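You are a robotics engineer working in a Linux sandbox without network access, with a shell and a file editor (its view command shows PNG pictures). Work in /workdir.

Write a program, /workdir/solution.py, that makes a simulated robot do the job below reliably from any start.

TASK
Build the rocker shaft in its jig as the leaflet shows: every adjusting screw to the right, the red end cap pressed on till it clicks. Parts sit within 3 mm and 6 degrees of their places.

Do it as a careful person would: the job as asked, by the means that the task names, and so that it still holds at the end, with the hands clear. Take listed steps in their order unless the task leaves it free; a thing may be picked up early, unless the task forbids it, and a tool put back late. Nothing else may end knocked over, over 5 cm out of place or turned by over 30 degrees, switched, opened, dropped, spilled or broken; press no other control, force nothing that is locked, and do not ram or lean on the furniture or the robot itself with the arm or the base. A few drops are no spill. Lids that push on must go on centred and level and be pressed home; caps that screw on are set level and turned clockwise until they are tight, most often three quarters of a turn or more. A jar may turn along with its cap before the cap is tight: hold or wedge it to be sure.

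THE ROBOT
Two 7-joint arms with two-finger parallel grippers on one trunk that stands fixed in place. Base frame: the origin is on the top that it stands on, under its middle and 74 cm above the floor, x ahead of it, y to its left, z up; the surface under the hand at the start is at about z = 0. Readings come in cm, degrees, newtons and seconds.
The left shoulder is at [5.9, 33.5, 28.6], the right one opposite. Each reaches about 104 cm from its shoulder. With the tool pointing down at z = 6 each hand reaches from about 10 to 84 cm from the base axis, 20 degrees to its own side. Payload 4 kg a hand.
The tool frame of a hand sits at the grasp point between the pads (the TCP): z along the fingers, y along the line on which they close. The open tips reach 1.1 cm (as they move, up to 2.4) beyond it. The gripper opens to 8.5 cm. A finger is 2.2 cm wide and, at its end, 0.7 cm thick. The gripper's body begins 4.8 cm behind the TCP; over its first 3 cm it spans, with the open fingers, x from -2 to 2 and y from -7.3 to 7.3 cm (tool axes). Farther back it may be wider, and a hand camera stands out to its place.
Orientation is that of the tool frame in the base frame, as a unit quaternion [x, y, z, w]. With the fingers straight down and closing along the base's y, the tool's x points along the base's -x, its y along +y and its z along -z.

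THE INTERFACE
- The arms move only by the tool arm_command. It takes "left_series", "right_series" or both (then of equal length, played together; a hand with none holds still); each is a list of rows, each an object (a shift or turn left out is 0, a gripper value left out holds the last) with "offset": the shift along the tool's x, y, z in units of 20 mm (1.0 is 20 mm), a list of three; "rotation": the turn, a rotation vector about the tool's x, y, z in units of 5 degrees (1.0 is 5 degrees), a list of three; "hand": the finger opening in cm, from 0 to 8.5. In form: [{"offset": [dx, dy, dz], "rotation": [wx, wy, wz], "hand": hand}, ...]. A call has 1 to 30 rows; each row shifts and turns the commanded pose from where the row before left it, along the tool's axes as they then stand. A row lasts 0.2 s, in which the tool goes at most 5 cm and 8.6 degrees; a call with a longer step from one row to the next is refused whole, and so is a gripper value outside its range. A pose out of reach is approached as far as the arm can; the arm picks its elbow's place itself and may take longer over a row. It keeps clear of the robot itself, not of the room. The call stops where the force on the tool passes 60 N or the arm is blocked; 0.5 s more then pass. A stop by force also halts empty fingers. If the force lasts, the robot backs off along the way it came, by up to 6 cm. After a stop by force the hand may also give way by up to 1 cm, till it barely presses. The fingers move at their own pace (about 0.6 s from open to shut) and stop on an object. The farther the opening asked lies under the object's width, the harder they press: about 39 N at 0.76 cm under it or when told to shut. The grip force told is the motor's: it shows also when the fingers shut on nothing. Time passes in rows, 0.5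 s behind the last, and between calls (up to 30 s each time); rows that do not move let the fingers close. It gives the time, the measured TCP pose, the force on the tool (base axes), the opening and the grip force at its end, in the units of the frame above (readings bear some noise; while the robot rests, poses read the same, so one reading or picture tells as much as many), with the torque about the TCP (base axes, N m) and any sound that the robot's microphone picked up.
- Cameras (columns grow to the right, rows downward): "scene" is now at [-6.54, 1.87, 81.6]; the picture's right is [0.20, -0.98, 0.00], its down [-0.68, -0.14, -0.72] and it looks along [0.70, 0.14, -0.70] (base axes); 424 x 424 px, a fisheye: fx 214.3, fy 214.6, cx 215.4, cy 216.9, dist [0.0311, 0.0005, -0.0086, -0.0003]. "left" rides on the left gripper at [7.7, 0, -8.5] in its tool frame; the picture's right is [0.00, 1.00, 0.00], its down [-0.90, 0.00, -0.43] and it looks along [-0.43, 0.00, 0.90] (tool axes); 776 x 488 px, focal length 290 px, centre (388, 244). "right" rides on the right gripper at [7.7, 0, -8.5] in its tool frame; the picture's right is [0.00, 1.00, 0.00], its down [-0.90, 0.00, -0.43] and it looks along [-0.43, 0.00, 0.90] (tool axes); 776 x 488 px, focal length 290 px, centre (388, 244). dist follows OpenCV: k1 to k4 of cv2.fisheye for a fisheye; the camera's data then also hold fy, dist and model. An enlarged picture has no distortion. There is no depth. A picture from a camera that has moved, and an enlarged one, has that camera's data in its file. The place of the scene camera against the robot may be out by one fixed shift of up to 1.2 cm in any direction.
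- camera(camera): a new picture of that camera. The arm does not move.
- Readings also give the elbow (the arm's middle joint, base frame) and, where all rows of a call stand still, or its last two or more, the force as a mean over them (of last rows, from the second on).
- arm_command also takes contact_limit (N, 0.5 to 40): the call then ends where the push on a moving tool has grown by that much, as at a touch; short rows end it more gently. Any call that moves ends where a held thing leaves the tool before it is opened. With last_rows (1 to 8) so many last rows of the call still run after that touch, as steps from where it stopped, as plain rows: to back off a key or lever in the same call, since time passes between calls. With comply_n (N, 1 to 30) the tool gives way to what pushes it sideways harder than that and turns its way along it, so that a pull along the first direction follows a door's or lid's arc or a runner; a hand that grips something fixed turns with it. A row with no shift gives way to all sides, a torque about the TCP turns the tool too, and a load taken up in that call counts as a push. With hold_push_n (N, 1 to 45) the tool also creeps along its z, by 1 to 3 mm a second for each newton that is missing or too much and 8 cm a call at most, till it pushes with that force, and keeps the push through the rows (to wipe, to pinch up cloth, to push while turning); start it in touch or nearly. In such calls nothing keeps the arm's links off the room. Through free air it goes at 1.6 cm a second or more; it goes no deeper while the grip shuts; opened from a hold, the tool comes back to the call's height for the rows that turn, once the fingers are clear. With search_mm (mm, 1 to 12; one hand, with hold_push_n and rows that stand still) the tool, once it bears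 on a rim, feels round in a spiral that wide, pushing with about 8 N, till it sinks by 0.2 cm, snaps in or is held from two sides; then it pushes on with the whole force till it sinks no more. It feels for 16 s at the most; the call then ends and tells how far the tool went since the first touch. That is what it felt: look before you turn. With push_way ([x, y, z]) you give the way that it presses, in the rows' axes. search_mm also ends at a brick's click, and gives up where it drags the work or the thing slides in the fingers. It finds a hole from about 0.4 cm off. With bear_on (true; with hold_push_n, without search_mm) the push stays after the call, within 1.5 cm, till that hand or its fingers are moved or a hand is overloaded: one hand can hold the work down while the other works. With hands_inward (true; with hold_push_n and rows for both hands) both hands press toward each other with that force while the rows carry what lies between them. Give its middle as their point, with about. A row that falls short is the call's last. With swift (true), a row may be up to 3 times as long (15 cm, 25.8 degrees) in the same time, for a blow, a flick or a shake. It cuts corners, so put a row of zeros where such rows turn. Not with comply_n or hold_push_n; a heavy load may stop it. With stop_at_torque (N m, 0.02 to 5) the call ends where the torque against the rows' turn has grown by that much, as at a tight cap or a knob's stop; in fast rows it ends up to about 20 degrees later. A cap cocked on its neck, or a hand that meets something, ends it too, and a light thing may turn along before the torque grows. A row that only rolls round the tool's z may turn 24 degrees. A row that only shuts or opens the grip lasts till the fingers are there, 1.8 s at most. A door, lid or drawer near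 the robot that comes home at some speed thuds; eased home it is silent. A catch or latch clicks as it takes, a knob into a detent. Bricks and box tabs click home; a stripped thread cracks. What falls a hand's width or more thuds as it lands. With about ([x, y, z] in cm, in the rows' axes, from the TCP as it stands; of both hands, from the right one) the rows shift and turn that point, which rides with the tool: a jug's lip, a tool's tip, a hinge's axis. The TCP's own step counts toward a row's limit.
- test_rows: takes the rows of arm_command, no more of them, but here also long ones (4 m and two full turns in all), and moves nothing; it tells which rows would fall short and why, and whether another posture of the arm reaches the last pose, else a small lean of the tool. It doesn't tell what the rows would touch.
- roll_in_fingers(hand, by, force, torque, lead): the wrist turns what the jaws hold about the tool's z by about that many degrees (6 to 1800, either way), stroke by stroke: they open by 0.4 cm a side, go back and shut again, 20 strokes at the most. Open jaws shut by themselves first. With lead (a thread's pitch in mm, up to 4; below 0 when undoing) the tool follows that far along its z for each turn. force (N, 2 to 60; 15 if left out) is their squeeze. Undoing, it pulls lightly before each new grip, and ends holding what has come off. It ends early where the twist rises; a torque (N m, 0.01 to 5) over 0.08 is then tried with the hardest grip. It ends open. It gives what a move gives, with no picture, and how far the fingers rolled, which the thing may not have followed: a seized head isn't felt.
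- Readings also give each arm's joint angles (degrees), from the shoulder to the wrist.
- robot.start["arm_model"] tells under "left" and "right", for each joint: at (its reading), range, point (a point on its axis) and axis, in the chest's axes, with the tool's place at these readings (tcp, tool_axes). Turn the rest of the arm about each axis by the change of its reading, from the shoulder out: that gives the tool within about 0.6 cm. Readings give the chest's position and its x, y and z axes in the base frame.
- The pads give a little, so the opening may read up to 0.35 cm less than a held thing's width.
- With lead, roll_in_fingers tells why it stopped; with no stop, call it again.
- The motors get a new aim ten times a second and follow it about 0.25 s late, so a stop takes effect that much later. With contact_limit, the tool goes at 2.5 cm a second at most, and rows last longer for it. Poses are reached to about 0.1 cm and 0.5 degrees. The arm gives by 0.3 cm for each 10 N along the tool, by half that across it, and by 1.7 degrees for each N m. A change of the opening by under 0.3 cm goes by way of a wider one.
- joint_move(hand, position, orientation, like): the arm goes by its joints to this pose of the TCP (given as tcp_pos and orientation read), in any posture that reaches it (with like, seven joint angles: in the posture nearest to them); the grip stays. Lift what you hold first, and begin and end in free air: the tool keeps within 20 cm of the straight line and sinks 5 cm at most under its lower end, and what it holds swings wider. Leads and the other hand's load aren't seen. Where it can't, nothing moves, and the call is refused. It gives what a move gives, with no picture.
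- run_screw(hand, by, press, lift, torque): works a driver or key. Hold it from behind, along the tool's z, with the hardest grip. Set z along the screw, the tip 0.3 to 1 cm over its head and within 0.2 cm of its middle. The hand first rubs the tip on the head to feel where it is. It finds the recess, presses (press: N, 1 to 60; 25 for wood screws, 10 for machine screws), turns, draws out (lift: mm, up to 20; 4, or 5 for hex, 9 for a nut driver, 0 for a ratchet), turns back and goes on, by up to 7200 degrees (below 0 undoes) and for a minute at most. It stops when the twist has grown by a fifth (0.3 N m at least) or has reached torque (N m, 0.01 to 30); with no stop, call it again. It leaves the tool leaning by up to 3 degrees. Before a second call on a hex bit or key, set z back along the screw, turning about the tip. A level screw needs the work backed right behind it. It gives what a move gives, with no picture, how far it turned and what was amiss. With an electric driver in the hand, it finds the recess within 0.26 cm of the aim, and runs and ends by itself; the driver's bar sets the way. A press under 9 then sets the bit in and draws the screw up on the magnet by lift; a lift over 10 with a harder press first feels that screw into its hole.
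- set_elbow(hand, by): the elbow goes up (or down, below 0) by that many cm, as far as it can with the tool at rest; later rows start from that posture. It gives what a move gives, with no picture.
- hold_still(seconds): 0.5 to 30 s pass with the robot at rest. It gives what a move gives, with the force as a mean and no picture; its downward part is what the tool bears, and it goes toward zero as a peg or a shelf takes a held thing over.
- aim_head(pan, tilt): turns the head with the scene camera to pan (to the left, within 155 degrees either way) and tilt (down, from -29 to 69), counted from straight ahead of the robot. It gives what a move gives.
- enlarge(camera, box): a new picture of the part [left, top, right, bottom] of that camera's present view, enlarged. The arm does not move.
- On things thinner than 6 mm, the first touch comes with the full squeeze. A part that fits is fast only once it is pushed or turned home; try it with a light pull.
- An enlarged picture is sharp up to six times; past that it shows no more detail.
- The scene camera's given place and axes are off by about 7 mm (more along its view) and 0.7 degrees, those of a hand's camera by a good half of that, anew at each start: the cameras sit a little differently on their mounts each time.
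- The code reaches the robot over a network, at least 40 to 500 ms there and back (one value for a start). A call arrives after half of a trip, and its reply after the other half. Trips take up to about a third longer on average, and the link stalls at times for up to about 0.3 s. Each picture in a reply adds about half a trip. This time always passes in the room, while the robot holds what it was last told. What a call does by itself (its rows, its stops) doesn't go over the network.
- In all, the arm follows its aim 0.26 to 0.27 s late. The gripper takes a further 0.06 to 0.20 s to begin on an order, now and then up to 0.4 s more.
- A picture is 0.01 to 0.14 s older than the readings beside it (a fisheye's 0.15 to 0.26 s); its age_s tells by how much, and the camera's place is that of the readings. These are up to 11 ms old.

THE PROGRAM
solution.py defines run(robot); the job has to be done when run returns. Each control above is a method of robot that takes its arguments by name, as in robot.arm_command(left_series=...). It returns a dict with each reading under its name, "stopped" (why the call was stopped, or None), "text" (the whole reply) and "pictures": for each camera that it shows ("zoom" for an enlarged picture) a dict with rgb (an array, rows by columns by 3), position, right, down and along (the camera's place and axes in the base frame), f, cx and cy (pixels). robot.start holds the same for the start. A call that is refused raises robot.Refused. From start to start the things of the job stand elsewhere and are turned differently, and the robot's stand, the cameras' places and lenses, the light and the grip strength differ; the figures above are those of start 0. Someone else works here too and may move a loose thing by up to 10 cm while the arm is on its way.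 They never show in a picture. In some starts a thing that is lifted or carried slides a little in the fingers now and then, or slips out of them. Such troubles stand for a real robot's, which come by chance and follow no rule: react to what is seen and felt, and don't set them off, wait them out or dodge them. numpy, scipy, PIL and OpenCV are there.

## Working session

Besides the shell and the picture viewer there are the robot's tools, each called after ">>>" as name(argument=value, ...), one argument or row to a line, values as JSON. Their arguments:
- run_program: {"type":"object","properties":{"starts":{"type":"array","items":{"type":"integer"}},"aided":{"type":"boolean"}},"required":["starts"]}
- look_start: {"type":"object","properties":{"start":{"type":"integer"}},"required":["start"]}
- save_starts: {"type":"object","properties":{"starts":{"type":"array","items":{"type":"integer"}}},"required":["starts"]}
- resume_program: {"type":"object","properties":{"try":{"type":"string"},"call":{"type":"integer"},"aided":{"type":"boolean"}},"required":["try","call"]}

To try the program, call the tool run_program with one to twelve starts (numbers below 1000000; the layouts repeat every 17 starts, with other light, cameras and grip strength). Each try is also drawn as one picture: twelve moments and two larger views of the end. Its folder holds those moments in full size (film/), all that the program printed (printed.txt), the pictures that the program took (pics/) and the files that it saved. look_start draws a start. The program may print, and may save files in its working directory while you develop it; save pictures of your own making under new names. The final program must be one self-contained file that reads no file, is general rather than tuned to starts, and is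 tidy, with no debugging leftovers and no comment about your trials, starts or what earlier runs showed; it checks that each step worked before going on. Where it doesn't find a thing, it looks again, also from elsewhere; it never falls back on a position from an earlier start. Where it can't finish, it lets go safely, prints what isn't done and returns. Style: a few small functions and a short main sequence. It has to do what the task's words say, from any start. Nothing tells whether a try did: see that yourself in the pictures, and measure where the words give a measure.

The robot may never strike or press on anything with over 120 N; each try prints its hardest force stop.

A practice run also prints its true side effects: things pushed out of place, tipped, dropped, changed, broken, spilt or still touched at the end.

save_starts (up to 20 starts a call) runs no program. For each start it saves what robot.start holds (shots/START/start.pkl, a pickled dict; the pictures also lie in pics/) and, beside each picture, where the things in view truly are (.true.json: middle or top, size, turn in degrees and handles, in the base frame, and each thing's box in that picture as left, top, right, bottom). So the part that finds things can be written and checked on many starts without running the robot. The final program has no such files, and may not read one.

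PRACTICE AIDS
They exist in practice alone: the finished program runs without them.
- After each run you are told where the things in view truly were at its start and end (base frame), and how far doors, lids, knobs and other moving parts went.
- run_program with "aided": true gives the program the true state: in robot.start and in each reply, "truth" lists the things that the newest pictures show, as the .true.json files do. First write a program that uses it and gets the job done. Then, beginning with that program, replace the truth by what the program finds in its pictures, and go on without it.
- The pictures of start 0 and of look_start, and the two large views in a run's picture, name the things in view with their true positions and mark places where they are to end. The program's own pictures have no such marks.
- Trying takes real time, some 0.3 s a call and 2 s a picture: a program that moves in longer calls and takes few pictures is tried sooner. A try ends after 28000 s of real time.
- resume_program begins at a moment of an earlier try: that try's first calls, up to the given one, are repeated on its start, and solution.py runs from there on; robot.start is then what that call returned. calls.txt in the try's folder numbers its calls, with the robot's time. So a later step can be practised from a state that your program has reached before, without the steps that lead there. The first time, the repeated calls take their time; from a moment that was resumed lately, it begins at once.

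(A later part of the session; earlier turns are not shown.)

```bash
cd /workdir && cat src/c_find.py src/d_arm.py
```

```text
# ---------------------------------------------------------------- finding things on the bench

PIXELS_PER_CM = 5
COLOURS = {"steel": (-0.25, 0.53, 0.1), "white": (-0.23, 0.52, 0.25), "black": (-0.08, 0.4, -0.8), "any": (0, 0, 0),
           "brass": (0.2, -0.8, -0.1), "copper": (0.8, -0.1, 0), "red": (0.9, 0, -0.9), "plate": (-0.42, 0.22, 0.1),
           "blue": (-0.42, 0.68, -0.05), "navy": (-0.47, 0.68, -0.8)}


@dataclass(eq=False)
class Thing:
    kind: Kind
    pose: np.ndarray
    clarity: float = 1.0  # how well its edges show, from 0 to 1
    evidence: float = 0.0  # the same, summed along the edges and counted from what chance would give

    @classmethod
    def judged(cls, kind, pose, views, screens):
        clarity, length = agreement(views, kind.solid, pose, screens)
        return cls(kind, pose, clarity, (clarity - 0.25) * length)

    @classmethod
    def fitted(cls, kind, pose, views, screens=(), freedom=None, pivot=np.eye(4)):
        """The thing with its edges fitted to the views. Unless told otherwise, it only slides and turns on the bench."""
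        level, rolling = abs(pose[2, 2]) > 0.999, kind.round and abs(pose[2, 2]) < 0.035
        if not freedom:
            freedom = (0.5, 0.5, 0, 0, 0, 0 if kind.round and level else 8) if level or rolling else (0.3, 0.3, 0.3, 6, 6, 6)
            pivot = inv(pose) @ shift(*pose[:3, 3])
        return cls.judged(kind, fit(views, kind.solid, pose, freedom, screens, pivot)[0], views, screens)

    @property
    def place(self):
        return self.pose[:3, 3]

    @property
    def middle(self):
        return apply(self.pose, (self.kind.solid.low + self.kind.solid.high) / 2)

    @property
    def points(self):
        return apply(self.pose, self.kind.solid.points)

    @property
    def body(self):
        return self.kind.solid, self.pose

    def borne(self, bodies):
        """Whether the thing could lie like this on the bench and these bodies, without falling or being sunk in them."""
        points = apply(self.pose, skin(self.kind.solid))
        gaps = np.min([points[:, 2], *(solid.distance(apply(inv(pose), points), 1) + solid.berth for solid, pose in bodies)], axis=0)
        feet = points[gaps < 0.5, :2].astype(np.float32)
        return -0.4 < gaps.min() < 0.5 and cv2.pointPolygonTest(cv2.convexHull(feet), self.middle[:2].tolist(), True) > -1

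    def weighed(self, likely, bodies):
        return replace(self, evidence=self.evidence * likely * (1 if self.borne(bodies) else 0.5))


def surest(things):
    return max(things, key=lambda thing: thing.evidence, default=None)


class Plan:
    """Views taken from one spot, redrawn as seen straight down, with each colour measured against the bench's."""

    def __init__(self, views, low, high):
        eye, scale = views[0].pose[:3, 3], 2 * PIXELS_PER_CM
        ys, xs = np.mgrid[high[1]:low[1]:-1 / scale, low[0]:high[0]:1 / scale]
        rgb = np.zeros((*xs.shape, 3), np.float32)
        for view in views:
            pixels = view.project(np.dstack([xs, ys, 0 * xs])).astype(np.float32)
            seen = view.inside(pixels)
            rgb[seen] = cv2.remap(view.rgb, pixels, None, cv2.INTER_LINEAR)[seen]
        centre = (eye[0] - low[0]) * scale, (high[1] - eye[1]) * scale
        self.view = View(rgb, shift(*eye) @ turn(x=180), scale * eye[2], centre, views[0].robot)
        self.sharpest = views if len(views) == 1 else [self.view]
        self.features, self.bench = self.colour_features(cv2.pyrDown(rgb))

    @staticmethod
    def colour_features(rgb):
        """Per pixel: redness, blueness, lightness and their energy, all zero on the bench; and the bench's mask."""
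        logs = np.log(rgb + 6)
        tint = np.dstack([logs[..., 0] - logs[..., 1], logs[..., 2] - logs[..., 1]])
        seen = rgb.sum(-1) > 0
        warmth = tint[..., 0] - tint[..., 1]
        bench = seen & (warmth >= np.percentile(warmth[seen], 70))
        for _ in range(4):
            bench = seen & (norm(tint - np.median(tint[bench], 0), axis=-1) < 0.055)
        tint -= np.median(tint[bench], 0)
        light = logs[..., 1] - np.median(logs[..., 1][bench])
        tint /= norm(tint, axis=-1, keepdims=True) + 0.11
        light = np.interp(light, (-1.2, -0.6, 0.05, 0.3), (-1, 0, 0, 0.3)) * (norm(tint, axis=-1) > 0.3)
        features = np.dstack([tint, light]) * seen[..., None]
        return np.dstack([features, (features ** 2).sum(-1)]).astype(np.float32), bench.astype(np.float32)

    def pixel(self, points):
        return self.view.project(points) / 2

    def point(self, pixels, z=0.0):
        rays = np.append((2 * np.asarray(pixels) - self.view.centre) / self.view.focal, np.ones((len(pixels), 1)), axis=1)
        return apply(self.view.pose, rays * (self.view.pose[2, 3] - z))

    def spots(self, colour, size, screens):
        """The pixels on the bench at which a patch of this colour and about this size stands out, the clearest first."""
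        like = np.exp(-((self.features[..., :3] - COLOURS[colour]) ** 2).sum(-1) / 0.2).astype(np.float32)
        peak = cv2.GaussianBlur(like, (0, 0), size) - 0.8 * cv2.GaussianBlur(like, (0, 0), 3 * size)
        on_bench = cv2.blur(self.bench, (101, 101)) > 0.15
        rows, columns = np.nonzero((peak == cv2.dilate(peak, np.ones((15, 15)))) & (peak > 0.08) & on_bench)
        spots = np.c_[columns, rows][np.argsort(-peak[rows, columns])]
        return spots[~self.view.hidden(self.point(spots, 2.0), screens)]

    def match(self, solid, pose, reach):
        """Slides a drawing of the solid by up to reach: how well it matches at best, and its pose there."""
        rim = 3
        origin = np.floor(self.pixel(apply(pose, solid.points)).min(0)).astype(int) - rim
        outlines = [self.pixel(apply(pose, corners)) - origin for corners in solid.corners]
        drawing = np.zeros((*(np.vstack(outlines).max(0).astype(int)[::-1] + rim + 1), 4), np.float32)
        eye = apply(inv(pose), self.view.pose[:3, 3])
        for colour, corners, pixels in zip(solid.colours, solid.corners, outlines):
            if colour != "any" or corners[0, 2] * (eye[2] - corners[0, 2]) > 0:
                paint = (*(2.0 * np.array(COLOURS[colour])), -1e-6 if colour == "any" else -1)
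                cv2.fillConvexPoly(drawing, cv2.convexHull((pixels * 16).astype(np.int32)), paint, shift=4)
        around = (cv2.erode(drawing[..., 3], np.ones((2 * rim + 1,) * 2)) < 0) & (drawing[..., 3] == 0)
        energy = (drawing[..., :3] ** 2).sum() / 4
        drawing[around, :3] -= COLOURS[solid.colours[0]]
        drawing /= energy
        margin = int(reach * PIXELS_PER_CM)
        window = cv2.warpAffine(self.features, np.float32([[1, 0, margin - origin[0]], [0, 1, margin - origin[1]]]),
                                tuple(np.array(drawing.shape[1::-1]) + 2 * margin), flags=cv2.INTER_NEAREST)
        _, best, _, at = cv2.minMaxLoc(cv2.matchTemplate(window, drawing.astype(np.float32), cv2.TM_CCORR))
        here, there = self.point([origin, origin + at - margin], pose[2, 3])
        return best, shift(*(there - here)) @ pose

    def best_match(self, solid, poses, reach):
        return max((self.match(solid, pose, reach) for pose in poses), key=lambda found: found[0])

    def find(self, kind, screens, upright=False, spots=None):
        """Whatever could be a thing of this kind, upright or in any of the ways in which it can lie."""
        if spots is None:
            spots = self.spots(*(kind.patch or (kind.solid.colours[0], 4)), screens)[:10]
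        found, tried = [], []
        rests = [rest for rest in [*kind.rests, *kind.propped]
                 if (lean(rest) < 1 or not upright) and Thing(kind, rest).points[:, 2].max() < 0.5 * self.view.pose[2, 3]]
        for spot, rest in product(spots, rests):
            middle = Thing(kind, rest).middle
            x, y, _ = self.point([spot], middle[2])[0]
            yaws = [0] if kind.round and abs(rest[2, 2]) > 0.9 else range(0, 360, 15)
            poses = [shift(x, y) @ turn(z=yaw) @ shift(*-middle[:2]) @ rest for yaw in yaws]
            match, pose = self.best_match(kind.solid, poses, 1.5 + kind.length / 4)
            if kind.length > 10:
                match, pose = self.best_match(kind.solid, [pose @ turn(*yaw * pose[2, :3]) for yaw in range(-8, 9, 2)], 3)
            if match > 0.2 and not any(np.allclose(pose, other, atol=0.2) for other in tried):
                tried.append(pose)
                thing = Thing.fitted(kind, pose, self.sharpest, screens)
                likely = min(match / 0.6, 1) * (1 if lean(rest) < 1 or rest is kind.rests[0] else 0.85)
                if thing.clarity > 0.33 and thing.evidence * likely > 0.7:
                    found.append(thing.weighed(likely, screens))
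        return found

    def overlap(self, a, b):
        """The share of the smaller thing's outline that lies within the other's."""
        shapes = [cv2.convexHull(self.pixel(t.points).astype(np.float32)) for t in (a, b)]
        return cv2.intersectConvexConvex(*shapes)[0] / min(map(cv2.contourArea, shapes))

    def since(self, earlier):
        """This plan with all that looks as it did in an earlier one from the same spot turned into bare bench."""
        change = np.log(cv2.pyrDown(self.view.rgb) + 6) - np.log(cv2.pyrDown(earlier.view.rgb) + 6)
        changed = norm(change - np.median(change, axis=(0, 1)), axis=-1) > 0.12
        plan = copy(self)
        plan.features = self.features * cv2.morphologyEx(changed.astype(np.float32), cv2.MORPH_CLOSE, np.ones((5, 5)))[..., None]
        return plan

    def find_parts(self, wanted, screens, phantoms=(), earlier=None):
        """The surest things of the wanted kinds: those that are clearly upright, then those that may have fallen, then the rest."""
        wanted, kept = list(wanted), []
        for plan, upright, least in (self, True, 0.1), (self.since(earlier) if earlier else self, False, 0), (self, True, 0):
            hiding = screens + [thing.body for thing in kept]
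            found = [thing for kind in dict.fromkeys(wanted) if not (upright and kind is SHAFT) for thing in plan.find(kind, hiding, upright)]
            for thing in sorted(found, key=lambda thing: -thing.evidence):
                sure = thing.evidence > least * agreement([self.view], *thing.body, hiding)[1]
                others = kept + [phantom for phantom in phantoms if phantom.kind is thing.kind]
                if thing.kind in wanted and sure and all(self.overlap(thing, other) < 0.3 for other in others):
                    kept.append(thing)
                    wanted.remove(thing.kind)
        return kept

    def find_leaflet(self, jig):
        """The leaflet, which faces about the same way as the jig: there is bench all around its sheet's lower rim, and none within."""
        def bench_at(poses, gap):
            rim = np.vstack([box(range(-19, 20, 2), (0,), (-gap,)), box((-21 - gap, 21 + gap), (0,), range(1, 11))])
            pixels = self.pixel(apply(poses @ shift(y=-9.6) @ turn(x=-27), rim)).astype(np.float32)
            return cv2.remap(self.bench, pixels, None, cv2.INTER_LINEAR).mean(1)

        pose = jig @ shift(y=30)
        for gap, xs, ys, yaws in (2, range(-50, 51, 2), range(-20, 21, 2), range(-24, 25, 3)), (0.8, *[np.arange(-3, 3.1, 0.5)] * 3):
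            poses = pose @ np.array([shift(x, y) for x in xs for y in ys])[:, None] @ np.array([turn(z=yaw) for yaw in yaws])
            poses = poses.reshape(-1, 4, 4)
            scores = bench_at(poses, gap) - bench_at(poses, -gap)
            pose = poses[scores.argmax()]
        return Thing(LEAFLET, pose) if scores.max() > 0.35 else None

    def find_bin(self):
        """All the room that the dark blue bin could take up."""
        navy = (norm(self.features[..., :2] - COLOURS["navy"][:2], axis=-1) < 0.12) & (self.features[..., 2] < -0.4)
        outlines = cv2.findContours(navy.astype(np.uint8), cv2.RETR_EXTERNAL, cv2.CHAIN_APPROX_SIMPLE)[0]
        largest = max(outlines, key=cv2.contourArea, default=None)
        if largest is not None and cv2.contourArea(largest) > 800:
            corners = cv2.boxPoints(cv2.minAreaRect(largest))
            return Thing(Kind("bin", Solid(("navy", np.vstack([self.point(corners, z) for z in (0, 8)])), berth=1)), np.eye(4))

    def find_wall(self, jig):
        """The wall behind the jig, which rises from the far edge of the bench."""
        rows, columns = np.nonzero(cv2.erode(self.bench, np.ones((7, 7))))
        points = apply(inv(jig), self.point(np.c_[columns, rows]))
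        depths = np.histogram(points[np.abs(points[:, 0]) < 45, 1], np.arange(100))[0]
        return Thing(WALL, jig @ shift(y=max(30, np.flatnonzero(depths > 100).max() + 1)))


# ---------------------------------------------------------------- the arms

class Setback(Exception):
    """A step didn't go as meant; the hand is free again or can be opened, and the step may be tried anew."""


class Failure(Exception):
    """The job can't be finished."""


def tip_reach(width):
    """How far the fingertips stand beyond the TCP at this opening."""
    return 2.4 - 5.7 * (1 - np.sqrt(1 - (width / 11.4 - 0.105) ** 2))


HOUSING = Solid(*[("black", piece) for piece in (
    box((-2, 0), (-1.5, 1.5), (-4.8, -8)), box((0, 2), (-1.5, 1.5), (-4.8, -8)), drum(4, (-8.5, -17), sides=8),
    box((-5.5, -3), (-1.7, 1.7), (-8.3, -12)), box((6.4, 9.8), (-1.3, 1.3), (-8, -14)), box((3.5, 8), (-4.5, 4.5), (-14, -16.5)))])


@cache
def gripper(width, whole=True):
    """The hand with its camera in the tool's frame, or only its fingers."""
    tip, pad, pieces = tip_reach(width), width / 2, []
    for side in np.array([1, -1]):
        pieces += [box((-1.1, 1.1), (side * pad, side * (pad + 0.7)), (tip, tip - 3.75)),
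                   box((-0.8, 0.8), (side * (pad + 0.7), side * (pad + 1.4)), (tip - 0.8, tip - 4)),
                   np.vstack([box((-1.5, 1.5), (side * (pad + 0.4), side * (pad + 2)), (tip - 4,)),
                              box((-1.5, 1.5), (side * (pad + 3),), (tip - 4.4,)),
                              box((-1.95, 1.95), (side * 1.5, side * (6.2 + width / 8)), (-7, -8.5))])]
    return Solid(*[("black", piece) for piece in pieces + HOUSING.corners * whole], step=1.3)


@cache
def skin(solid):
    """Points that cover a solid closely enough to test it for collisions."""
    coarse = Solid(*zip(solid.colours, solid.corners), step=1.3)
    points = np.vstack([coarse.points, coarse.edges[:, :3]])
    return points[np.unique((points / 0.6).round(), axis=0, return_index=True)[1]]


def clearance(poses, points, obstacles, reach=2.0):
    """For each pose, how far the points that ride with it stay from the obstacles, up to reach."""
    middle = (points.min(0) + points.max(0)) / 2
    radius = norm(points - middle, axis=1).max() + reach
    middles = apply(poses, middle[None])[:, 0]
    gaps = np.full(len(poses), reach)
    for solid, place in obstacles:
        back = inv(place)
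        near = solid.distance(apply(back, middles), radius) < radius
        if near.any():
            gaps[near] = np.minimum(gaps[near], solid.distance(apply(back @ poses[near], points), reach).min(1))
    return gaps


class Chain:
    """The joints of one arm. Every method works on many postures at once."""

    def __init__(self, model, chest):
        self.points, self.axes = np.add(model["point"], chest), unit(np.array(model["axis"]))
        self.zero, self.limits = np.array(model["at"]), np.array(model["range"], float)
        self.tool = shift(*np.add(model["tcp"], chest))
        self.tool[:3, :3] = Rotation.from_matrix(np.transpose(model["tool_axes"])).as_matrix()
        self.screws = np.zeros((7, 4, 4))
        self.screws[:, :3, :3] = np.cross(np.eye(3), self.axes[:, None])
        self.screws[:, :3, 3] = np.cross(self.points, self.axes)
        self.foot = self.points[0] * [1, 1, 0]
        self.column = Solid(("white", rod(self.foot, self.foot + [0, 0, 34], 5.5)), berth=1.5), np.eye(4)

    def frames(self, joints):
        """The tool's pose, and a point and the axis of each joint."""
        carried, points, axes = np.tile(np.eye(4), (len(joints), 1, 1)), [], []
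        for screw, point, axis, turned in zip(self.screws, self.points, self.axes, np.radians(joints - self.zero).T[..., None, None]):
            points.append(carried[:, :3, :3] @ point + carried[:, :3, 3])
            axes.append(carried[:, :3, :3] @ axis)
            carried = carried @ (np.eye(4) + np.sin(turned) * screw + (1 - np.cos(turned)) * (screw @ screw))
        return carried @ self.tool, np.stack(points, 1), np.stack(axes, 1)

    def follow(self, joints, goals, steps, free=(1,) * 7):
        """The postures in which the goals are reached with the least motion, as the arm itself does; NaN if they aren't."""
        joints = np.array(joints, float)
        lost = np.isnan(joints).any(1)
        joints[lost] = self.zero
        for _ in range(steps):
            tools, points, axes = self.frames(joints)
            miss = np.c_[(goals[:, :3, 3] - tools[:, :3, 3]) / 30, np.radians(spin(goals @ inv(tools)))]
            slopes = np.dstack([np.cross(axes, tools[:, None, :3, 3] - points) / 30, axes]) * np.array(free)[:, None]
            step = (slopes @ np.linalg.solve(slopes.swapaxes(1, 2) @ slopes + 1e-3 * np.eye(6), miss[..., None]))[..., 0]
            joints += np.degrees(step / np.maximum(1, 2 * np.abs(step).max(1, keepdims=True)))
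        joints[lost | (norm(miss, axis=1) > 0.03)] = np.nan
        return joints

    def solve(self, goals, swivel):
        """Postures with the elbow up, swung aside by so much."""
        joints = np.tile([0.0, 20, swivel, 90, 0, 70, 0], (len(goals), 1))
        joints[:, 0] = heading((apply(goals, [[0, 0, -31]])[:, 0] - self.foot).T) * self.axes[0, 2] + swivel
        tools, _, axes = self.frames(joints)
        joints[:, 6] = np.einsum("nk,nk->n", spin(goals @ inv(tools)), axes[:, 6])
        return wrapped(self.follow(joints, goals, 14, free=(1, 1, 0, 1, 1, 1, 1)))

    def strain(self, joints, obstacles):
        """A cost for postures near a joint's end, a singularity or an obstacle; infinite where they won't do."""
        spare = np.minimum(joints - self.limits[:, 0], self.limits[:, 1] - joints).min(1)
        spare = np.nan_to_num(np.min([spare, joints[:, 3] - 12, joints[:, 5] - 8], axis=0))
        tools, points, _ = self.frames(np.nan_to_num(joints))
        knots = points[:, 1], points[:, 3], points[:, 5], apply(tools, [[0, 0, -18]])[:, 0]
        balls = np.stack([a + (b - a) * k for a, b in zip(knots, knots[1:]) for k in np.linspace(0.2, 1, 5)], 1)[:, 1:]
        gap = np.min([solid.distance(apply(inv(place), balls), 10).min(1) for solid, place in obstacles], axis=0) - 6
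        gap = np.minimum(gap, self.column[0].distance(balls[:, 7:], 10).min(1) - 6)
        return np.where((spare > 3) & (gap > 0), np.maximum(0, 15 - spare) / 10 + np.maximum(0, 3 - gap) / 3, np.inf)

    def bodies(self, joints, width):
        """The arm in one posture, as solids."""
        (tool,), (points,), _ = self.frames(np.array([joints]))
        knots = points[1], points[3], points[5], apply(tool, [0, 0, -15])
        links = Solid(*[("white", rod(a - 4 * unit(b - a), b + 4 * unit(b - a), 5.2)) for a, b in zip(knots, knots[1:])], berth=3)
        hand = Solid(*zip(gripper(width).colours, gripper(width).corners), berth=4)
        return [(self.column[0], np.eye(4)), (links, np.eye(4)), (hand, tool)]


class Arm:
    def __init__(self, robot, side):
        self.robot, self.side = robot, side
        self.heard_click = False
        self.chain = Chain(robot.start["arm_model"][side], robot.start["chest position"])
        self.read(robot.start)
        camera = View.of(robot.start["pictures"][side])
        self.camera = replace(camera, pose=inv(self.pose) @ camera.pose)
        self.mount = np.eye(4)  # how the camera really sits against its given place
        self.jig = None  # the jig's pose as this hand has measured it
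        self.parking = self.joints

    def read(self, reply):
        self.pose = shift(*reply[f"{self.side}_tcp_pos"])
        self.pose[:3, :3] = Rotation.from_quat(reply[f"{self.side}_orientation"]).as_matrix()
        self.joints = np.array(reply[f"{self.side}_joint angles"], float)
        self.width = reply[f"{self.side}_width"]
        self.heard_click |= bool(re.search("heard:.*snap", reply["text"]))
        return reply

    def command(self, rows, **options):
        return self.read(self.robot.arm_command(**{f"{self.side}_series": rows}, **options))

    def rows(self, poses, pace, most_turn=8.0):
        rows = []
        for here, there in zip([self.pose, *poses], poses):
            step = inv(here) @ there
            count = int(np.ceil(max(norm(step[:3, 3]) / pace, norm(spin(step)) / most_turn, 1)))
            part = spin(step) / count
            rows += [{"offset": (step[:3, 3] @ turn(*part * k)[:3, :3] / count / 2).tolist(), "rotation": (part / 5).tolist()}
                     for k in range(count)]
        return rows

    def move(self, *poses, pace=4.0, **options):
        """Goes straight from pose to pose, by so many cm a row, until something stops it."""
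        rows = self.rows(poses, pace)
        for first in range(0, len(rows), 30):
            reply = self.command(rows[first:first + 30], **options)
            if reply["stopped"]:
                break
        return reply

    def go(self, *poses, pace=4.0):
        """Like move, but the last pose must be reached."""
        stopped = self.move(*poses, pace=pace)["stopped"]
        distance, angle = apart(self.pose, poses[-1])
        if stopped or distance > 2 or angle > 5:
            raise Setback(stopped or "the arm fell short")

    def shifted(self, x=0.0, y=0.0, z=0.0):
        return shift(x, y, z) @ self.pose

    def settle(self, pose, point=(0, 0, 0), within=0.05):
        """Goes to the pose. The arm turns in coarse steps, so shifts alone then bring this point of the tool's frame into place."""
        self.go(pose, pace=1.5)
        for _ in range(5):
            miss = apply(pose, point) - apply(self.pose, point)
            if norm(miss * [1, 1, 0.5]) < within:
                break
            self.go(self.shifted(*0.75 * miss))

    def can_follow(self, poses):
        reply = self.robot.test_rows(**{f"{self.side}_series": self.rows(poses, 100, 90)})
        return "fall short" not in reply["text"]

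    def off(self, joints):
        """How many cm the elbow and the hand are from this posture; five degrees at the wrist count as one."""
        _, (here, there), _ = self.chain.frames(np.array([self.joints, joints]))
        return max(norm(here - there, axis=1).max(), np.abs(self.joints - joints)[4:].max() / 5)

    def swing(self, joints):
        """Goes by the joints to this posture, in stages short enough to stay near the straight way."""
        start = self.joints
        count = int(np.ceil((np.abs(joints - start) / [60, 60, 60, 60, 90, 60, 120]).max())) if self.off(joints) > 1.5 else 0
        for k in range(1, count + 1):
            posture = start + (joints - start) * k / count
            pose = self.chain.frames(posture[None])[0][0]
            reply = self.read(self.robot.joint_move(hand=self.side, position=pose[:3, 3].tolist(), like=posture.tolist(),
                                                    orientation=Rotation.from_matrix(pose[:3, :3]).as_quat().tolist()))
            if reply["stopped"] or self.off(posture) > 10:
                raise Setback(reply["stopped"] or "the arm took another posture")

    def grip(self, width):
        return self.command([{"hand": float(np.clip(width, 0, 8.5))}])

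    def look(self, points, margin):
        """A picture from the hand, enlarged on these points and so many cm around them."""
        seen, frame = apply(inv(self.pose), np.reshape(points, (-1, 3))), np.array(self.camera.rgb.shape[1::-1])
        pixels, rim = self.camera.project(seen), margin * self.camera.focal / norm(seen - self.camera.pose[:3, 3], axis=1)[:, None]
        low, high = (pixels - rim).min(0), (pixels + rim).max(0)
        half = frame / 2 * np.clip(((high - low) / frame).max(), 1 / 6, 1)
        middle = np.clip((low + high) / 2, half, frame - half)
        picture = self.robot.enlarge(camera=self.side, box=np.r_[middle - half, middle + half].tolist())["pictures"]["zoom"]
        return View.of(picture, [(gripper(round(self.width, 1), whole=False), self.pose)]).on(self.mount)
```

```bash
cd /workdir && cat src/e_plan.py src/f_cell.py
```

```text
# ---------------------------------------------------------------- choosing how to move

BENCH = Solid(("white", box((-300, 300), (-300, 300), (-20, 0)))), np.eye(4)
LEANS = (0, -20, 20, -33, 33, -45, 45)
LOOK_BACK = shift(z=-10)  # from the grasp to where the hand looks at a part
OVER_STACK = 20.5  # a height at which a carried part passes over everything in the jig


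@dataclass
class Grasp:
    thing: Thing
    tool: np.ndarray
    hold: np.ndarray  # the part's pose in the tool's frame, once the pads have squared it up
    width: float
    opening: float
    cost: float


@dataclass
class Goal:
    """Where a part is to go, with three heights above that pose."""
    pose: np.ndarray
    entry: float  # from where it comes straight down
    least: float  # down to where the hand should be able to lead it
    caught: float  # below where it can be let go
    cost: float = 0.0
    stage: int = 0  # 0 is in the jig, 1 on the bench and nearer to upright, 2 on the bench and only handier
    shun: tuple = (0, 0, 0)  # the line along which the hand's camera had better not look

    @property
    def final(self):
        return self.stage == 0


@dataclass
class Job:
    arm: Arm
    grasp: Grasp
    goal: Goal
    posture: np.ndarray  # of the arm where it looks at the part
    way: list  # the tool's poses from the lift to above the goal
    cost: float


def pointing_down(yaw, tilt=0.0):
    """The tool with its fingers closing along this heading, tilted about that line."""
    return turn(z=yaw - 90) @ turn(y=180 + tilt)


def lowest(solid, pose):
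    return apply(pose, solid.points)[:, 2].min()


def grasps(thing, grips, cramped=False):
    """The ways to take a thing, with the fingertips as low as what it lies on allows; if cramped, narrower and higher."""
    kind, found = thing.kind, []
    thin = kind.height < 1
    on_peg = thin and abs(thing.place[2] - WASHER.propped[0][2, 3]) < 0.2
    floor = 0.95 if on_peg else lowest(*thing.body) + (0.07 if thin else 0.25)
    for (point, direction, width, cost), side, tilt in product(grips, (1, -1), LEANS):
        across = side * thing.pose[:3, :3] @ direction
        if abs(across[2]) < (0.14 if kind.round else 0.45):
            tool, tip = pointing_down(heading(across), tilt), tip_reach(width)
            pad = -0.8 * np.sign(tool[2, 0]) * (thin and tilt != 0), 0, tip - min(kind.height / 2 + 0.15, 0.95)
            tool[:3, 3] = apply(thing.pose, point) - apply(tool, pad)
            tool[2, 3] += max(0, floor - apply(tool, box((-1.1, 1.1), (0,), (tip,)))[:, 2].min())
            if clearance(thing.pose[None], skin(kind.solid), [(HOUSING, tool)]) > 0.5:
                squared = thing.pose @ turn(*tipping(side * np.array(direction), tool[:3, 1] @ thing.pose[:3, :3]))
                opening = min(8.5, round(width + (0.6 if cramped else 1.2), 1))
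                found += [Grasp(thing, shift(z=rise) @ tool, inv(shift(z=rise) @ tool) @ squared, width, opening,
                                cost + abs(tilt) / 20 + 2 * abs(across[2]) + 2 * rise + cramped)
                          for rise in (0, 0.45, 0.9) if not rise or cramped and rise < kind.height - 0.6]
    return found


def crowding(tools, width, obstacles, need):
    """A cost for how near the hand comes to the obstacles at each pose; infinite if nearer than need."""
    gaps = clearance(tools, skin(gripper(round(width, 1))), obstacles)
    return np.where(gaps > need, np.maximum(0, need + 1 - gaps), np.inf)


def postures(arm, tools, obstacles):
    """For each pose of the tool the arm's best posture and its cost."""
    swivels = np.array([0, -30, 30, -60, 60])
    joints = np.stack([arm.chain.solve(tools, swivel) for swivel in swivels])
    costs = np.stack([arm.chain.strain(some, obstacles) for some in joints]) + np.abs(swivels)[:, None] / 60
    best = costs.argmin(0), np.arange(len(tools))
    return joints[best], costs[best]


def carrying_ways(grasp, goal):
    """Ways from the grasp to above the goal, each with a cost: low or high, straight or bent, rolling either way round."""
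    solid, hold = grasp.thing.kind.solid, grasp.hold
    sag = 4.5 * (solid is SHAFT.solid)  # room for the shaft to slide down in the fingers
    start, end = grasp.tool, shift(z=goal.entry + sag) @ goal.pose @ inv(hold)
    span = (end - start)[:2, 3]
    aside = unit(span[::-1] * [1, -1])
    brink = max(0.0, 1 - 12 / norm(span + 1e-6))
    low, entry = max(3.4, lowest(*grasp.thing.body) + 2) + sag, lowest(solid, end @ hold)
    roll = wrapped(heading(end[:3, 1]) - heading(start[:3, 1]))
    shapes = [(height, bend * side, cost + 0.3 * abs(side)) for side in (0, 1, -1)
              for height, bend, cost in ((low, 11, 0), (low + 2.5, 11, 0.7), (OVER_STACK + 1, 15, 2))]
    for (height, bend, cost), yaw in product(shapes, (roll, roll - 360 * np.sign(roll))):
        way = []
        for along, out, turned, level in [(0, 0, 0, height), (brink / 2, 1, 1 / 3, height), (brink, 1, 2 / 3, height),
                                          (0.25 + 0.75 * brink, 0.75, 1, max(height, entry)), (1, 0, 1, max(height, entry))]:
            tool = turn(z=yaw * turned) @ between(start, turn(z=-yaw) @ end, turned)
            tool[:2, 3] = start[:2, 3] + span * along + aside * bend * out
            tool[2, 3] += level - lowest(solid, tool @ hold)
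            way.append(tool)
        yield [*way, end], cost + abs(yaw) / 180


def rehearse(arm, joints, ways, obstacles):
    """Follows many ways at once from these postures: the worst strain on each, and the tool's poses leg by leg."""
    strain, legs = np.zeros(len(ways)), []
    for a, b in zip(ways.swapaxes(0, 1), ways.swapaxes(0, 1)[1:]):
        distance, angle = apart(a, b)
        count = int(np.ceil(max(distance.max() / 4, angle.max() / 20, 1)))
        legs.append(np.stack([between(a, b, k / count) for k in range(1, count + 1)], 1))
        path = [joints := arm.chain.follow(joints, tools, 3) for tools in legs[-1].swapaxes(0, 1)]
        strain = np.maximum(strain, arm.chain.strain(np.vstack(path), obstacles).reshape(count, -1).max(0))
    return strain, legs


def best_way(arm, options, obstacles):
    """Of options, each a grasp, a posture, a goal and a cost, the job that the arm can do best; or None."""
    jobs = [Job(arm, grasp, goal, posture, way, cost + more)
            for grasp, posture, goal, cost in options for way, more in carrying_ways(grasp, goal)]
    ways = np.array([[job.grasp.tool @ LOOK_BACK, job.grasp.tool, *job.way,
                      shift(z=job.goal.least) @ job.goal.pose @ inv(job.grasp.hold)] for job in jobs])
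    strain, legs = rehearse(arm, np.array([job.posture for job in jobs]), ways, obstacles)
    best, costs = None, strain + [job.cost for job in jobs]
    for index in np.argsort(costs):
        if costs[index] >= (best.cost if best else np.inf):
            break
        job, grasp = jobs[index], jobs[index].grasp
        lift, tools = legs[1][index], np.vstack([leg[index] for leg in legs[2:-1]])
        tools = np.vstack([tools, between(tools[:-1], tools[1:], 0.5)])
        load = clearance(tools @ grasp.hold, skin(grasp.thing.kind.solid), obstacles).min()
        cost = costs[index] + max(crowding(tools, grasp.width, obstacles, 0.6).max(), crowding(lift, grasp.width, obstacles, 0.1).max())
        if load > 0.8 and cost < (best.cost if best else np.inf):
            best = replace(job, cost=cost)
    return best


def within_reach(arm, choices, obstacles, from_here=False):
    """The grasps that the arm can do, each with the posture from which it looks at the thing and with a cost."""
    around, obstacles, takes = [*obstacles, arm.chain.column], [*obstacles, BENCH], []
    for opening in {grasp.opening for grasp in choices}:
        some = [grasp for grasp in choices if grasp.opening == opening]
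        tools = np.array([grasp.tool for grasp in some])
        costs = np.max([crowding(tools @ shift(z=-back), opening, around, 0.1 + back / 10) for back in (0, 2, 4, 7, 10)], axis=0)
        joints, strain = postures(arm, tools, obstacles)
        if from_here:
            joints, strain = np.tile(arm.joints, (len(some), 1)), 0
        joints = arm.chain.follow(joints, tools @ LOOK_BACK, 6)
        costs += np.maximum(strain, arm.chain.strain(joints, obstacles)) + np.where(clearance(tools, skin(gripper(opening)), [BENCH]) > 0, 0, np.inf)
        takes += [(grasp, posture, grasp.cost + cost) for grasp, posture, cost in zip(some, joints, costs) if cost < np.inf]
    return takes


def plan_job(arm, takes, goals, obstacles):
    """The best way for one arm to take a thing in one of these ways and bring it to one of its goals; or None."""
    if not takes or not goals:
        return None
    obstacles, pairs = [*obstacles, BENCH], list(product(takes, goals))
    starts = np.array([grasp.tool for grasp, _, _ in takes])[:, None]
    ends = inv(np.array([grasp.hold for grasp, _, _ in takes]))[:, None]
    ends = np.array([shift(z=goal.least) @ goal.pose for goal in goals]) @ ends
    turning = apart(*np.reshape(np.broadcast_arrays(starts, ends), (2, -1, 4, 4)))[1]
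    shunned = np.abs((ends[..., :3, 0] * [goal.shun for goal in goals]).sum(-1)).ravel()
    ends = ends.reshape(-1, 4, 4)
    guesses = [take[2] + goal.cost for take, goal in pairs] + shunned + (180 - lean(ends)) / 30 + turning / 180
    ranking = np.array([i for i in np.argsort(guesses) if lean(ends[i]) > 129 and abs(ends[i, 2, 1]) < 0.5])
    widths = np.array([take[0].width for take, _ in pairs])
    for first in range(0, min(len(ranking), 900), 150):
        some = ranking[first:first + 150]
        costs = guesses[some] + postures(arm, ends[some], obstacles)[1]
        for width in set(widths[some]):
            rows = widths[some] == width
            costs[rows] += crowding(ends[some[rows]], width + 0.5, [*obstacles, arm.chain.column], 0.05) / 2
        options = [(*pairs[some[i]][0][:2], pairs[some[i]][1], costs[i]) for i in np.argsort(costs) if costs[i] < np.inf]
        for group in options[:4], options[4:40:3]:
            job = group and best_way(arm, group, obstacles)
            if job:
                return job


def plan_swing(arm, goal, obstacles, rng):
    """Postures by which the empty hand gets to the goal posture without touching anything; or None."""
    here, obstacles, hand = arm.joints, [*obstacles, BENCH], skin(gripper(round(arm.width, 1)))
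    ends = arm.chain.frames(np.array([here, goal]))[0]
    end_gaps = clearance(ends, hand, [*obstacles, arm.chain.column], 3)

    def free(a, b):
        path = np.linspace(a, b, int(np.abs(b - a).max() / 2.5) + 2)
        if not (np.isfinite(arm.chain.strain(path, obstacles)) | (np.abs(path - here).max(1) < 12)).all():
            return False
        tools = arm.chain.frames(path)[0]
        need = (end_gaps - 0.2 + norm(tools[:, None, :3, 3] - ends[:, :3, 3], axis=-1) / 10).min(1)
        return (clearance(tools, hand, [*obstacles, arm.chain.column], 3) > np.minimum(need, 2.5)).all()

    raised = [arm.chain.follow([here, goal], shift(z=rise) @ ends, 10) for rise in (6, 14)]
    scattered = [here + (goal - here) * rng.random() + rng.normal(0, [25, 20, 15, 20, 15, 15, 15]) * (0.3 + k / 300) for k in range(400)]
    trees = [[here]], [[goal]]
    for via in [goal, *np.vstack(raised), *scattered]:
        if np.isfinite(via).all():
            nearest = [sorted(tree, key=lambda path: norm(path[-1] - via) + 60 * len(path))[:3] for tree in trees]
            links = [next((path + [via] for path in paths if free(path[-1], via)), None) for paths in nearest]
            if all(links):
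                return links[0][1:] + links[1][-2::-1]
            for tree, link in zip(trees, links):
                tree += [link] if link else []


# ---------------------------------------------------------------- what is known about the bench

class Cell:
    """The two arms, the head camera, and everything that has been found on the bench."""

    def __init__(self, robot):
        self.robot = robot
        self.arms = [Arm(robot, side) for side in ("left", "right")]
        robot.aim_head(pan=0, tilt=69)
        self.head = View.of(robot.camera(camera="scene")["pictures"]["scene"])
        self.head_error = np.eye(4)
        self.fixtures = {}  # by name
        self.loose, self.built = [], []
        self.failures = []  # the arm and the tool's pose of each grasp that went wrong
        self.phantoms = []  # things that a closer look didn't bear out
        self.pending = None  # a part that may be on the shaft but hasn't passed its check
        self.plan = self.first_plan = None  # the head's last view of the whole bench, and the one before any part was moved
        self.rng = np.random.default_rng(0)
        for arm in self.arms:
            self.choose_parking(arm, [-30])

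    @property
    def jig(self):
        return self.fixtures["jig"].pose

    def bodies(self, without=None):
        return [(MAST, np.eye(4))] + [t.body for t in [*self.fixtures.values(), *self.loose, *self.built] if t is not without]

    def obstacles(self, arm, without=None, parked=True):
        other = self.arms[arm is self.arms[0]]
        return self.bodies(without) + other.chain.bodies(other.parking if parked else other.joints, 8.5)

    def failed(self, arm, tool):
        return sum(other is arm and alike(tool, pose) for other, pose in self.failures)

    def update(self, old, new=None):
        self.loose = [thing for thing in self.loose if thing is not old] + ([new] if new else [])

    def enlarged(self, middle, half):
        middle = np.add(self.head.centre, np.multiply(middle, self.head.focal))
        half *= self.head.focal
        picture = self.robot.enlarge(camera="scene", box=np.r_[middle - half, middle + half].tolist())["pictures"]["zoom"]
        view = View.of(picture, [body for arm in self.arms for body in arm.chain.bodies(arm.joints, round(arm.width, 1))])
        return replace(view, pose=self.head_error @ view.pose)

    def head_view(self, point):
        """A close view from the head of what is at this point."""
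        ray = unit(apply(inv(self.head_error @ self.head.pose), point))
        return self.enlarged(unit(ray[:2]) * np.arccos(ray[2]), 0.165)

    def survey(self):
        """Finds the fixtures and the parts that are still to be built in, as the head sees them."""
        tiles = [self.enlarged((across, down), 0.26) for down in (-0.245, 0.245) for across in (-0.495, 0, 0.495)]
        plan = self.plan = Plan(tiles, (-25, -75), (90, 70))
        self.loose = []
        if "jig" not in self.fixtures:
            jig = surest(plan.find(JIG, self.bodies()))
            if not jig or jig.evidence < 10:
                raise Setback("the jig is not in view")
            self.fixtures.update(jig=jig, wall=plan.find_wall(jig.pose))
        self.fixtures.update({thing.kind.name: thing for thing in (plan.find_leaflet(self.jig), plan.find_bin()) if thing})
        for kind in SHAFT_HOLDER, WASHER_HOLDER:
            holder = surest(plan.find(kind, self.bodies(self.fixtures.get(kind.name))))
            if holder and holder.evidence > 1.5:
                self.fixtures[kind.name] = holder
        wanted = ORDER[len(self.built):]
        if SHAFT in wanted and SHAFT_HOLDER.name in self.fixtures:
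            shaft = Thing.fitted(SHAFT, self.fixtures[SHAFT_HOLDER.name].pose @ IN_HOLDER, [plan.view], self.bodies())
            if shaft.clarity > 0.3:
                self.loose, wanted = [shaft], wanted[1:]
        self.loose += plan.find_parts(wanted, self.bodies(), self.phantoms, self.first_plan)

    def send(self, arm, posture):
        """Brings the empty hand to a posture; the other arm makes room first."""
        other = self.arms[arm is self.arms[0]]
        for mover, goal in (other, other.parking), (arm, posture):
            if mover.off(goal) > 1.5:
                obstacles = self.obstacles(mover, parked=False) + ([self.pending.body] if self.pending else [])
                stops = plan_swing(mover, goal, obstacles, self.rng)
                if not stops:
                    raise Setback("the arm has no free way")
                for stop in stops:
                    mover.swing(stop)

    def park(self):
        """Takes both hands out of the way, first the one that is nearer to the middle."""
        self.send(*[(arm, arm.parking) for arm in sorted(self.arms, key=lambda arm: abs(arm.pose[1, 3]))][1])

    def choose_parking(self, arm, bearings=range(60, -31, -15)):
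        outward = np.sign(arm.chain.foot[1])
        tools = np.array([shift(*arm.chain.foot) @ turn(z=outward * bearing) @ shift(27, 0, 46) @ pointing_down(-90)
                          for bearing in bearings])
        joints = arm.chain.solve(tools, 0)
        costs = arm.chain.strain(joints, self.bodies()) + crowding(tools, 8.5, self.bodies(), 1.5)
        arm.parking = joints[np.argmin(costs + np.arange(len(costs)) / 10)]

    def view_from(self, arm, point, distance, bearings):
        """Brings the hand's camera to look down at a point from the first of the bearings that is handy."""
        aim = unit(np.array([-0.4, 0, 0.92])) * distance + arm.camera.pose[:3, 3]
        tools = np.array([shift(*point) @ pointing_down(bearing - 90, tilt) @ shift(*-aim) for bearing in bearings for tilt in (0, 15, -15)])
        obstacles = self.obstacles(arm)
        joints, costs = postures(arm, tools, obstacles)
        costs += crowding(tools, 8.5, [*obstacles, arm.chain.column], 1.9) + np.arange(len(tools)) / 5
        if costs.min() == np.inf:
            return False
        self.send(arm, joints[costs.argmin()])
        return True

    def jig_views(self, arm=None):
        """Views of the shaft from the head and from a hand: this one where it stands, else one that is brought there."""
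        foot, middle, top = apply(self.jig, [(0, 0, 4), (0, 0, 10), (0, 0, 19)])
        views = [self.head_view(middle)]
        arm = arm or next((arm for arm in self.arms if self.view_from(arm, middle, 30, heading(self.jig[:3, 1]) + np.array([0, 30, -30]))), None)
        return views + ([arm.look([foot, top], 5)] if arm else [])

    def search(self, kind):
        """Looks for a part with the hands' cameras, first where most of the bench is hidden from the head."""
        grid = apply(self.jig, box(range(-42, 43, 2), range(-36, 19, 2), (1,)))
        hidden = grid[self.plan.view.hidden(grid, [self.fixtures["jig"].body, (MAST, np.eye(4))])]
        points = apply(self.jig, box((-30, -12, 12, 30), (-26, -8, 10), (0,)))
        for point in sorted(points, key=lambda point: -(norm(hidden - point, axis=1) < 16).sum()):
            for arm in sorted(self.arms, key=lambda arm: norm(arm.pose[:3, 3] - point)):
                if self.view_from(arm, point, 32, range(0, 360, 45)):
                    found = Plan([arm.look(point, 21)], point[:2] - 30, point[:2] + 30).find_parts([kind], self.bodies())
                    self.loose += found
                    if found:
                        return found
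                    break
        raise Setback(f"no {kind.name} is to be seen")

    def jig_in(self, view):
        """The jig's pose as one view from a hand shows it."""
        plan, pose = Plan([view], self.jig[:2, 3] - 22, self.jig[:2, 3] + 22), self.jig
        for reach in 6, 2, 1:
            _, pose = plan.match(JIG.solid, pose, reach)
        return Thing.fitted(JIG, pose, [view], self.bodies(self.fixtures["jig"])).pose

    def calibrate(self, arm):
        """Looks at the jig from several sides, which tells both where it is and how the camera sits on the hand."""
        middle, bearings = apply(self.jig, [0, 0, 4]), heading(self.jig[:3, 0]) + self.rng.uniform(-8, 8) + np.array([0, 20, -20, 40, -40])
        views = [arm.look(middle, 13.5) for side in (20, -70, -160) if self.view_from(arm, middle, 31, bearings + side)]
        if len(views) < 2:
            raise Setback("the hand cannot get to see the jig")
        places = [self.jig_in(view) for view in views]
        pose = shift(*np.mean([place[:3, 3] - places[0][:3, 3] for place in places], axis=0)) @ places[0]
        mount = shift(*np.mean([(pose - place)[:3, 3] @ view.pose[:3, :3] for view, place in zip(views, places)], axis=0))
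        for _ in range(4):
            pose, more = fit([view.on(mount) for view in views], JIG.solid, pose, (0.5, 0.5, 0, 0, 0, 1), camera_freedom=(0.4,) * 6)
            mount = mount @ more
        if min(agreement([view.on(mount)], JIG.solid, pose)[0] for view in views) < 0.42:
            raise Setback("the views of the jig don't agree")
        arm.jig, arm.mount = pose, mount

    def align_head(self):
        """Corrects the head camera's place by the jig, which the hands have measured."""
        view = self.head_view(apply(self.jig, [0, 0, 8]))
        seen = self.jig
        for freedom in (0.5, 0.5, 0.5, 0, 0, 1), (0.5, 0.5, 1, 0.7, 0.7, 1):
            seen = fit([view], JIG.solid, seen, freedom)[0]
        self.fixtures["jig"] = Thing(JIG, between(self.arms[0].jig, self.arms[1].jig, 0.5))
        self.head_error = self.jig @ inv(seen)

    def get_ready(self):
        self.survey()
        for arm in self.arms:
            self.choose_parking(arm)
        for arm in sorted(self.arms, key=lambda arm: abs(arm.pose[1, 3])):
            if arm.jig is None:
                self.calibrate(arm)
        self.park()
        self.align_head()
        self.survey()
        self.first_plan = self.plan
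```

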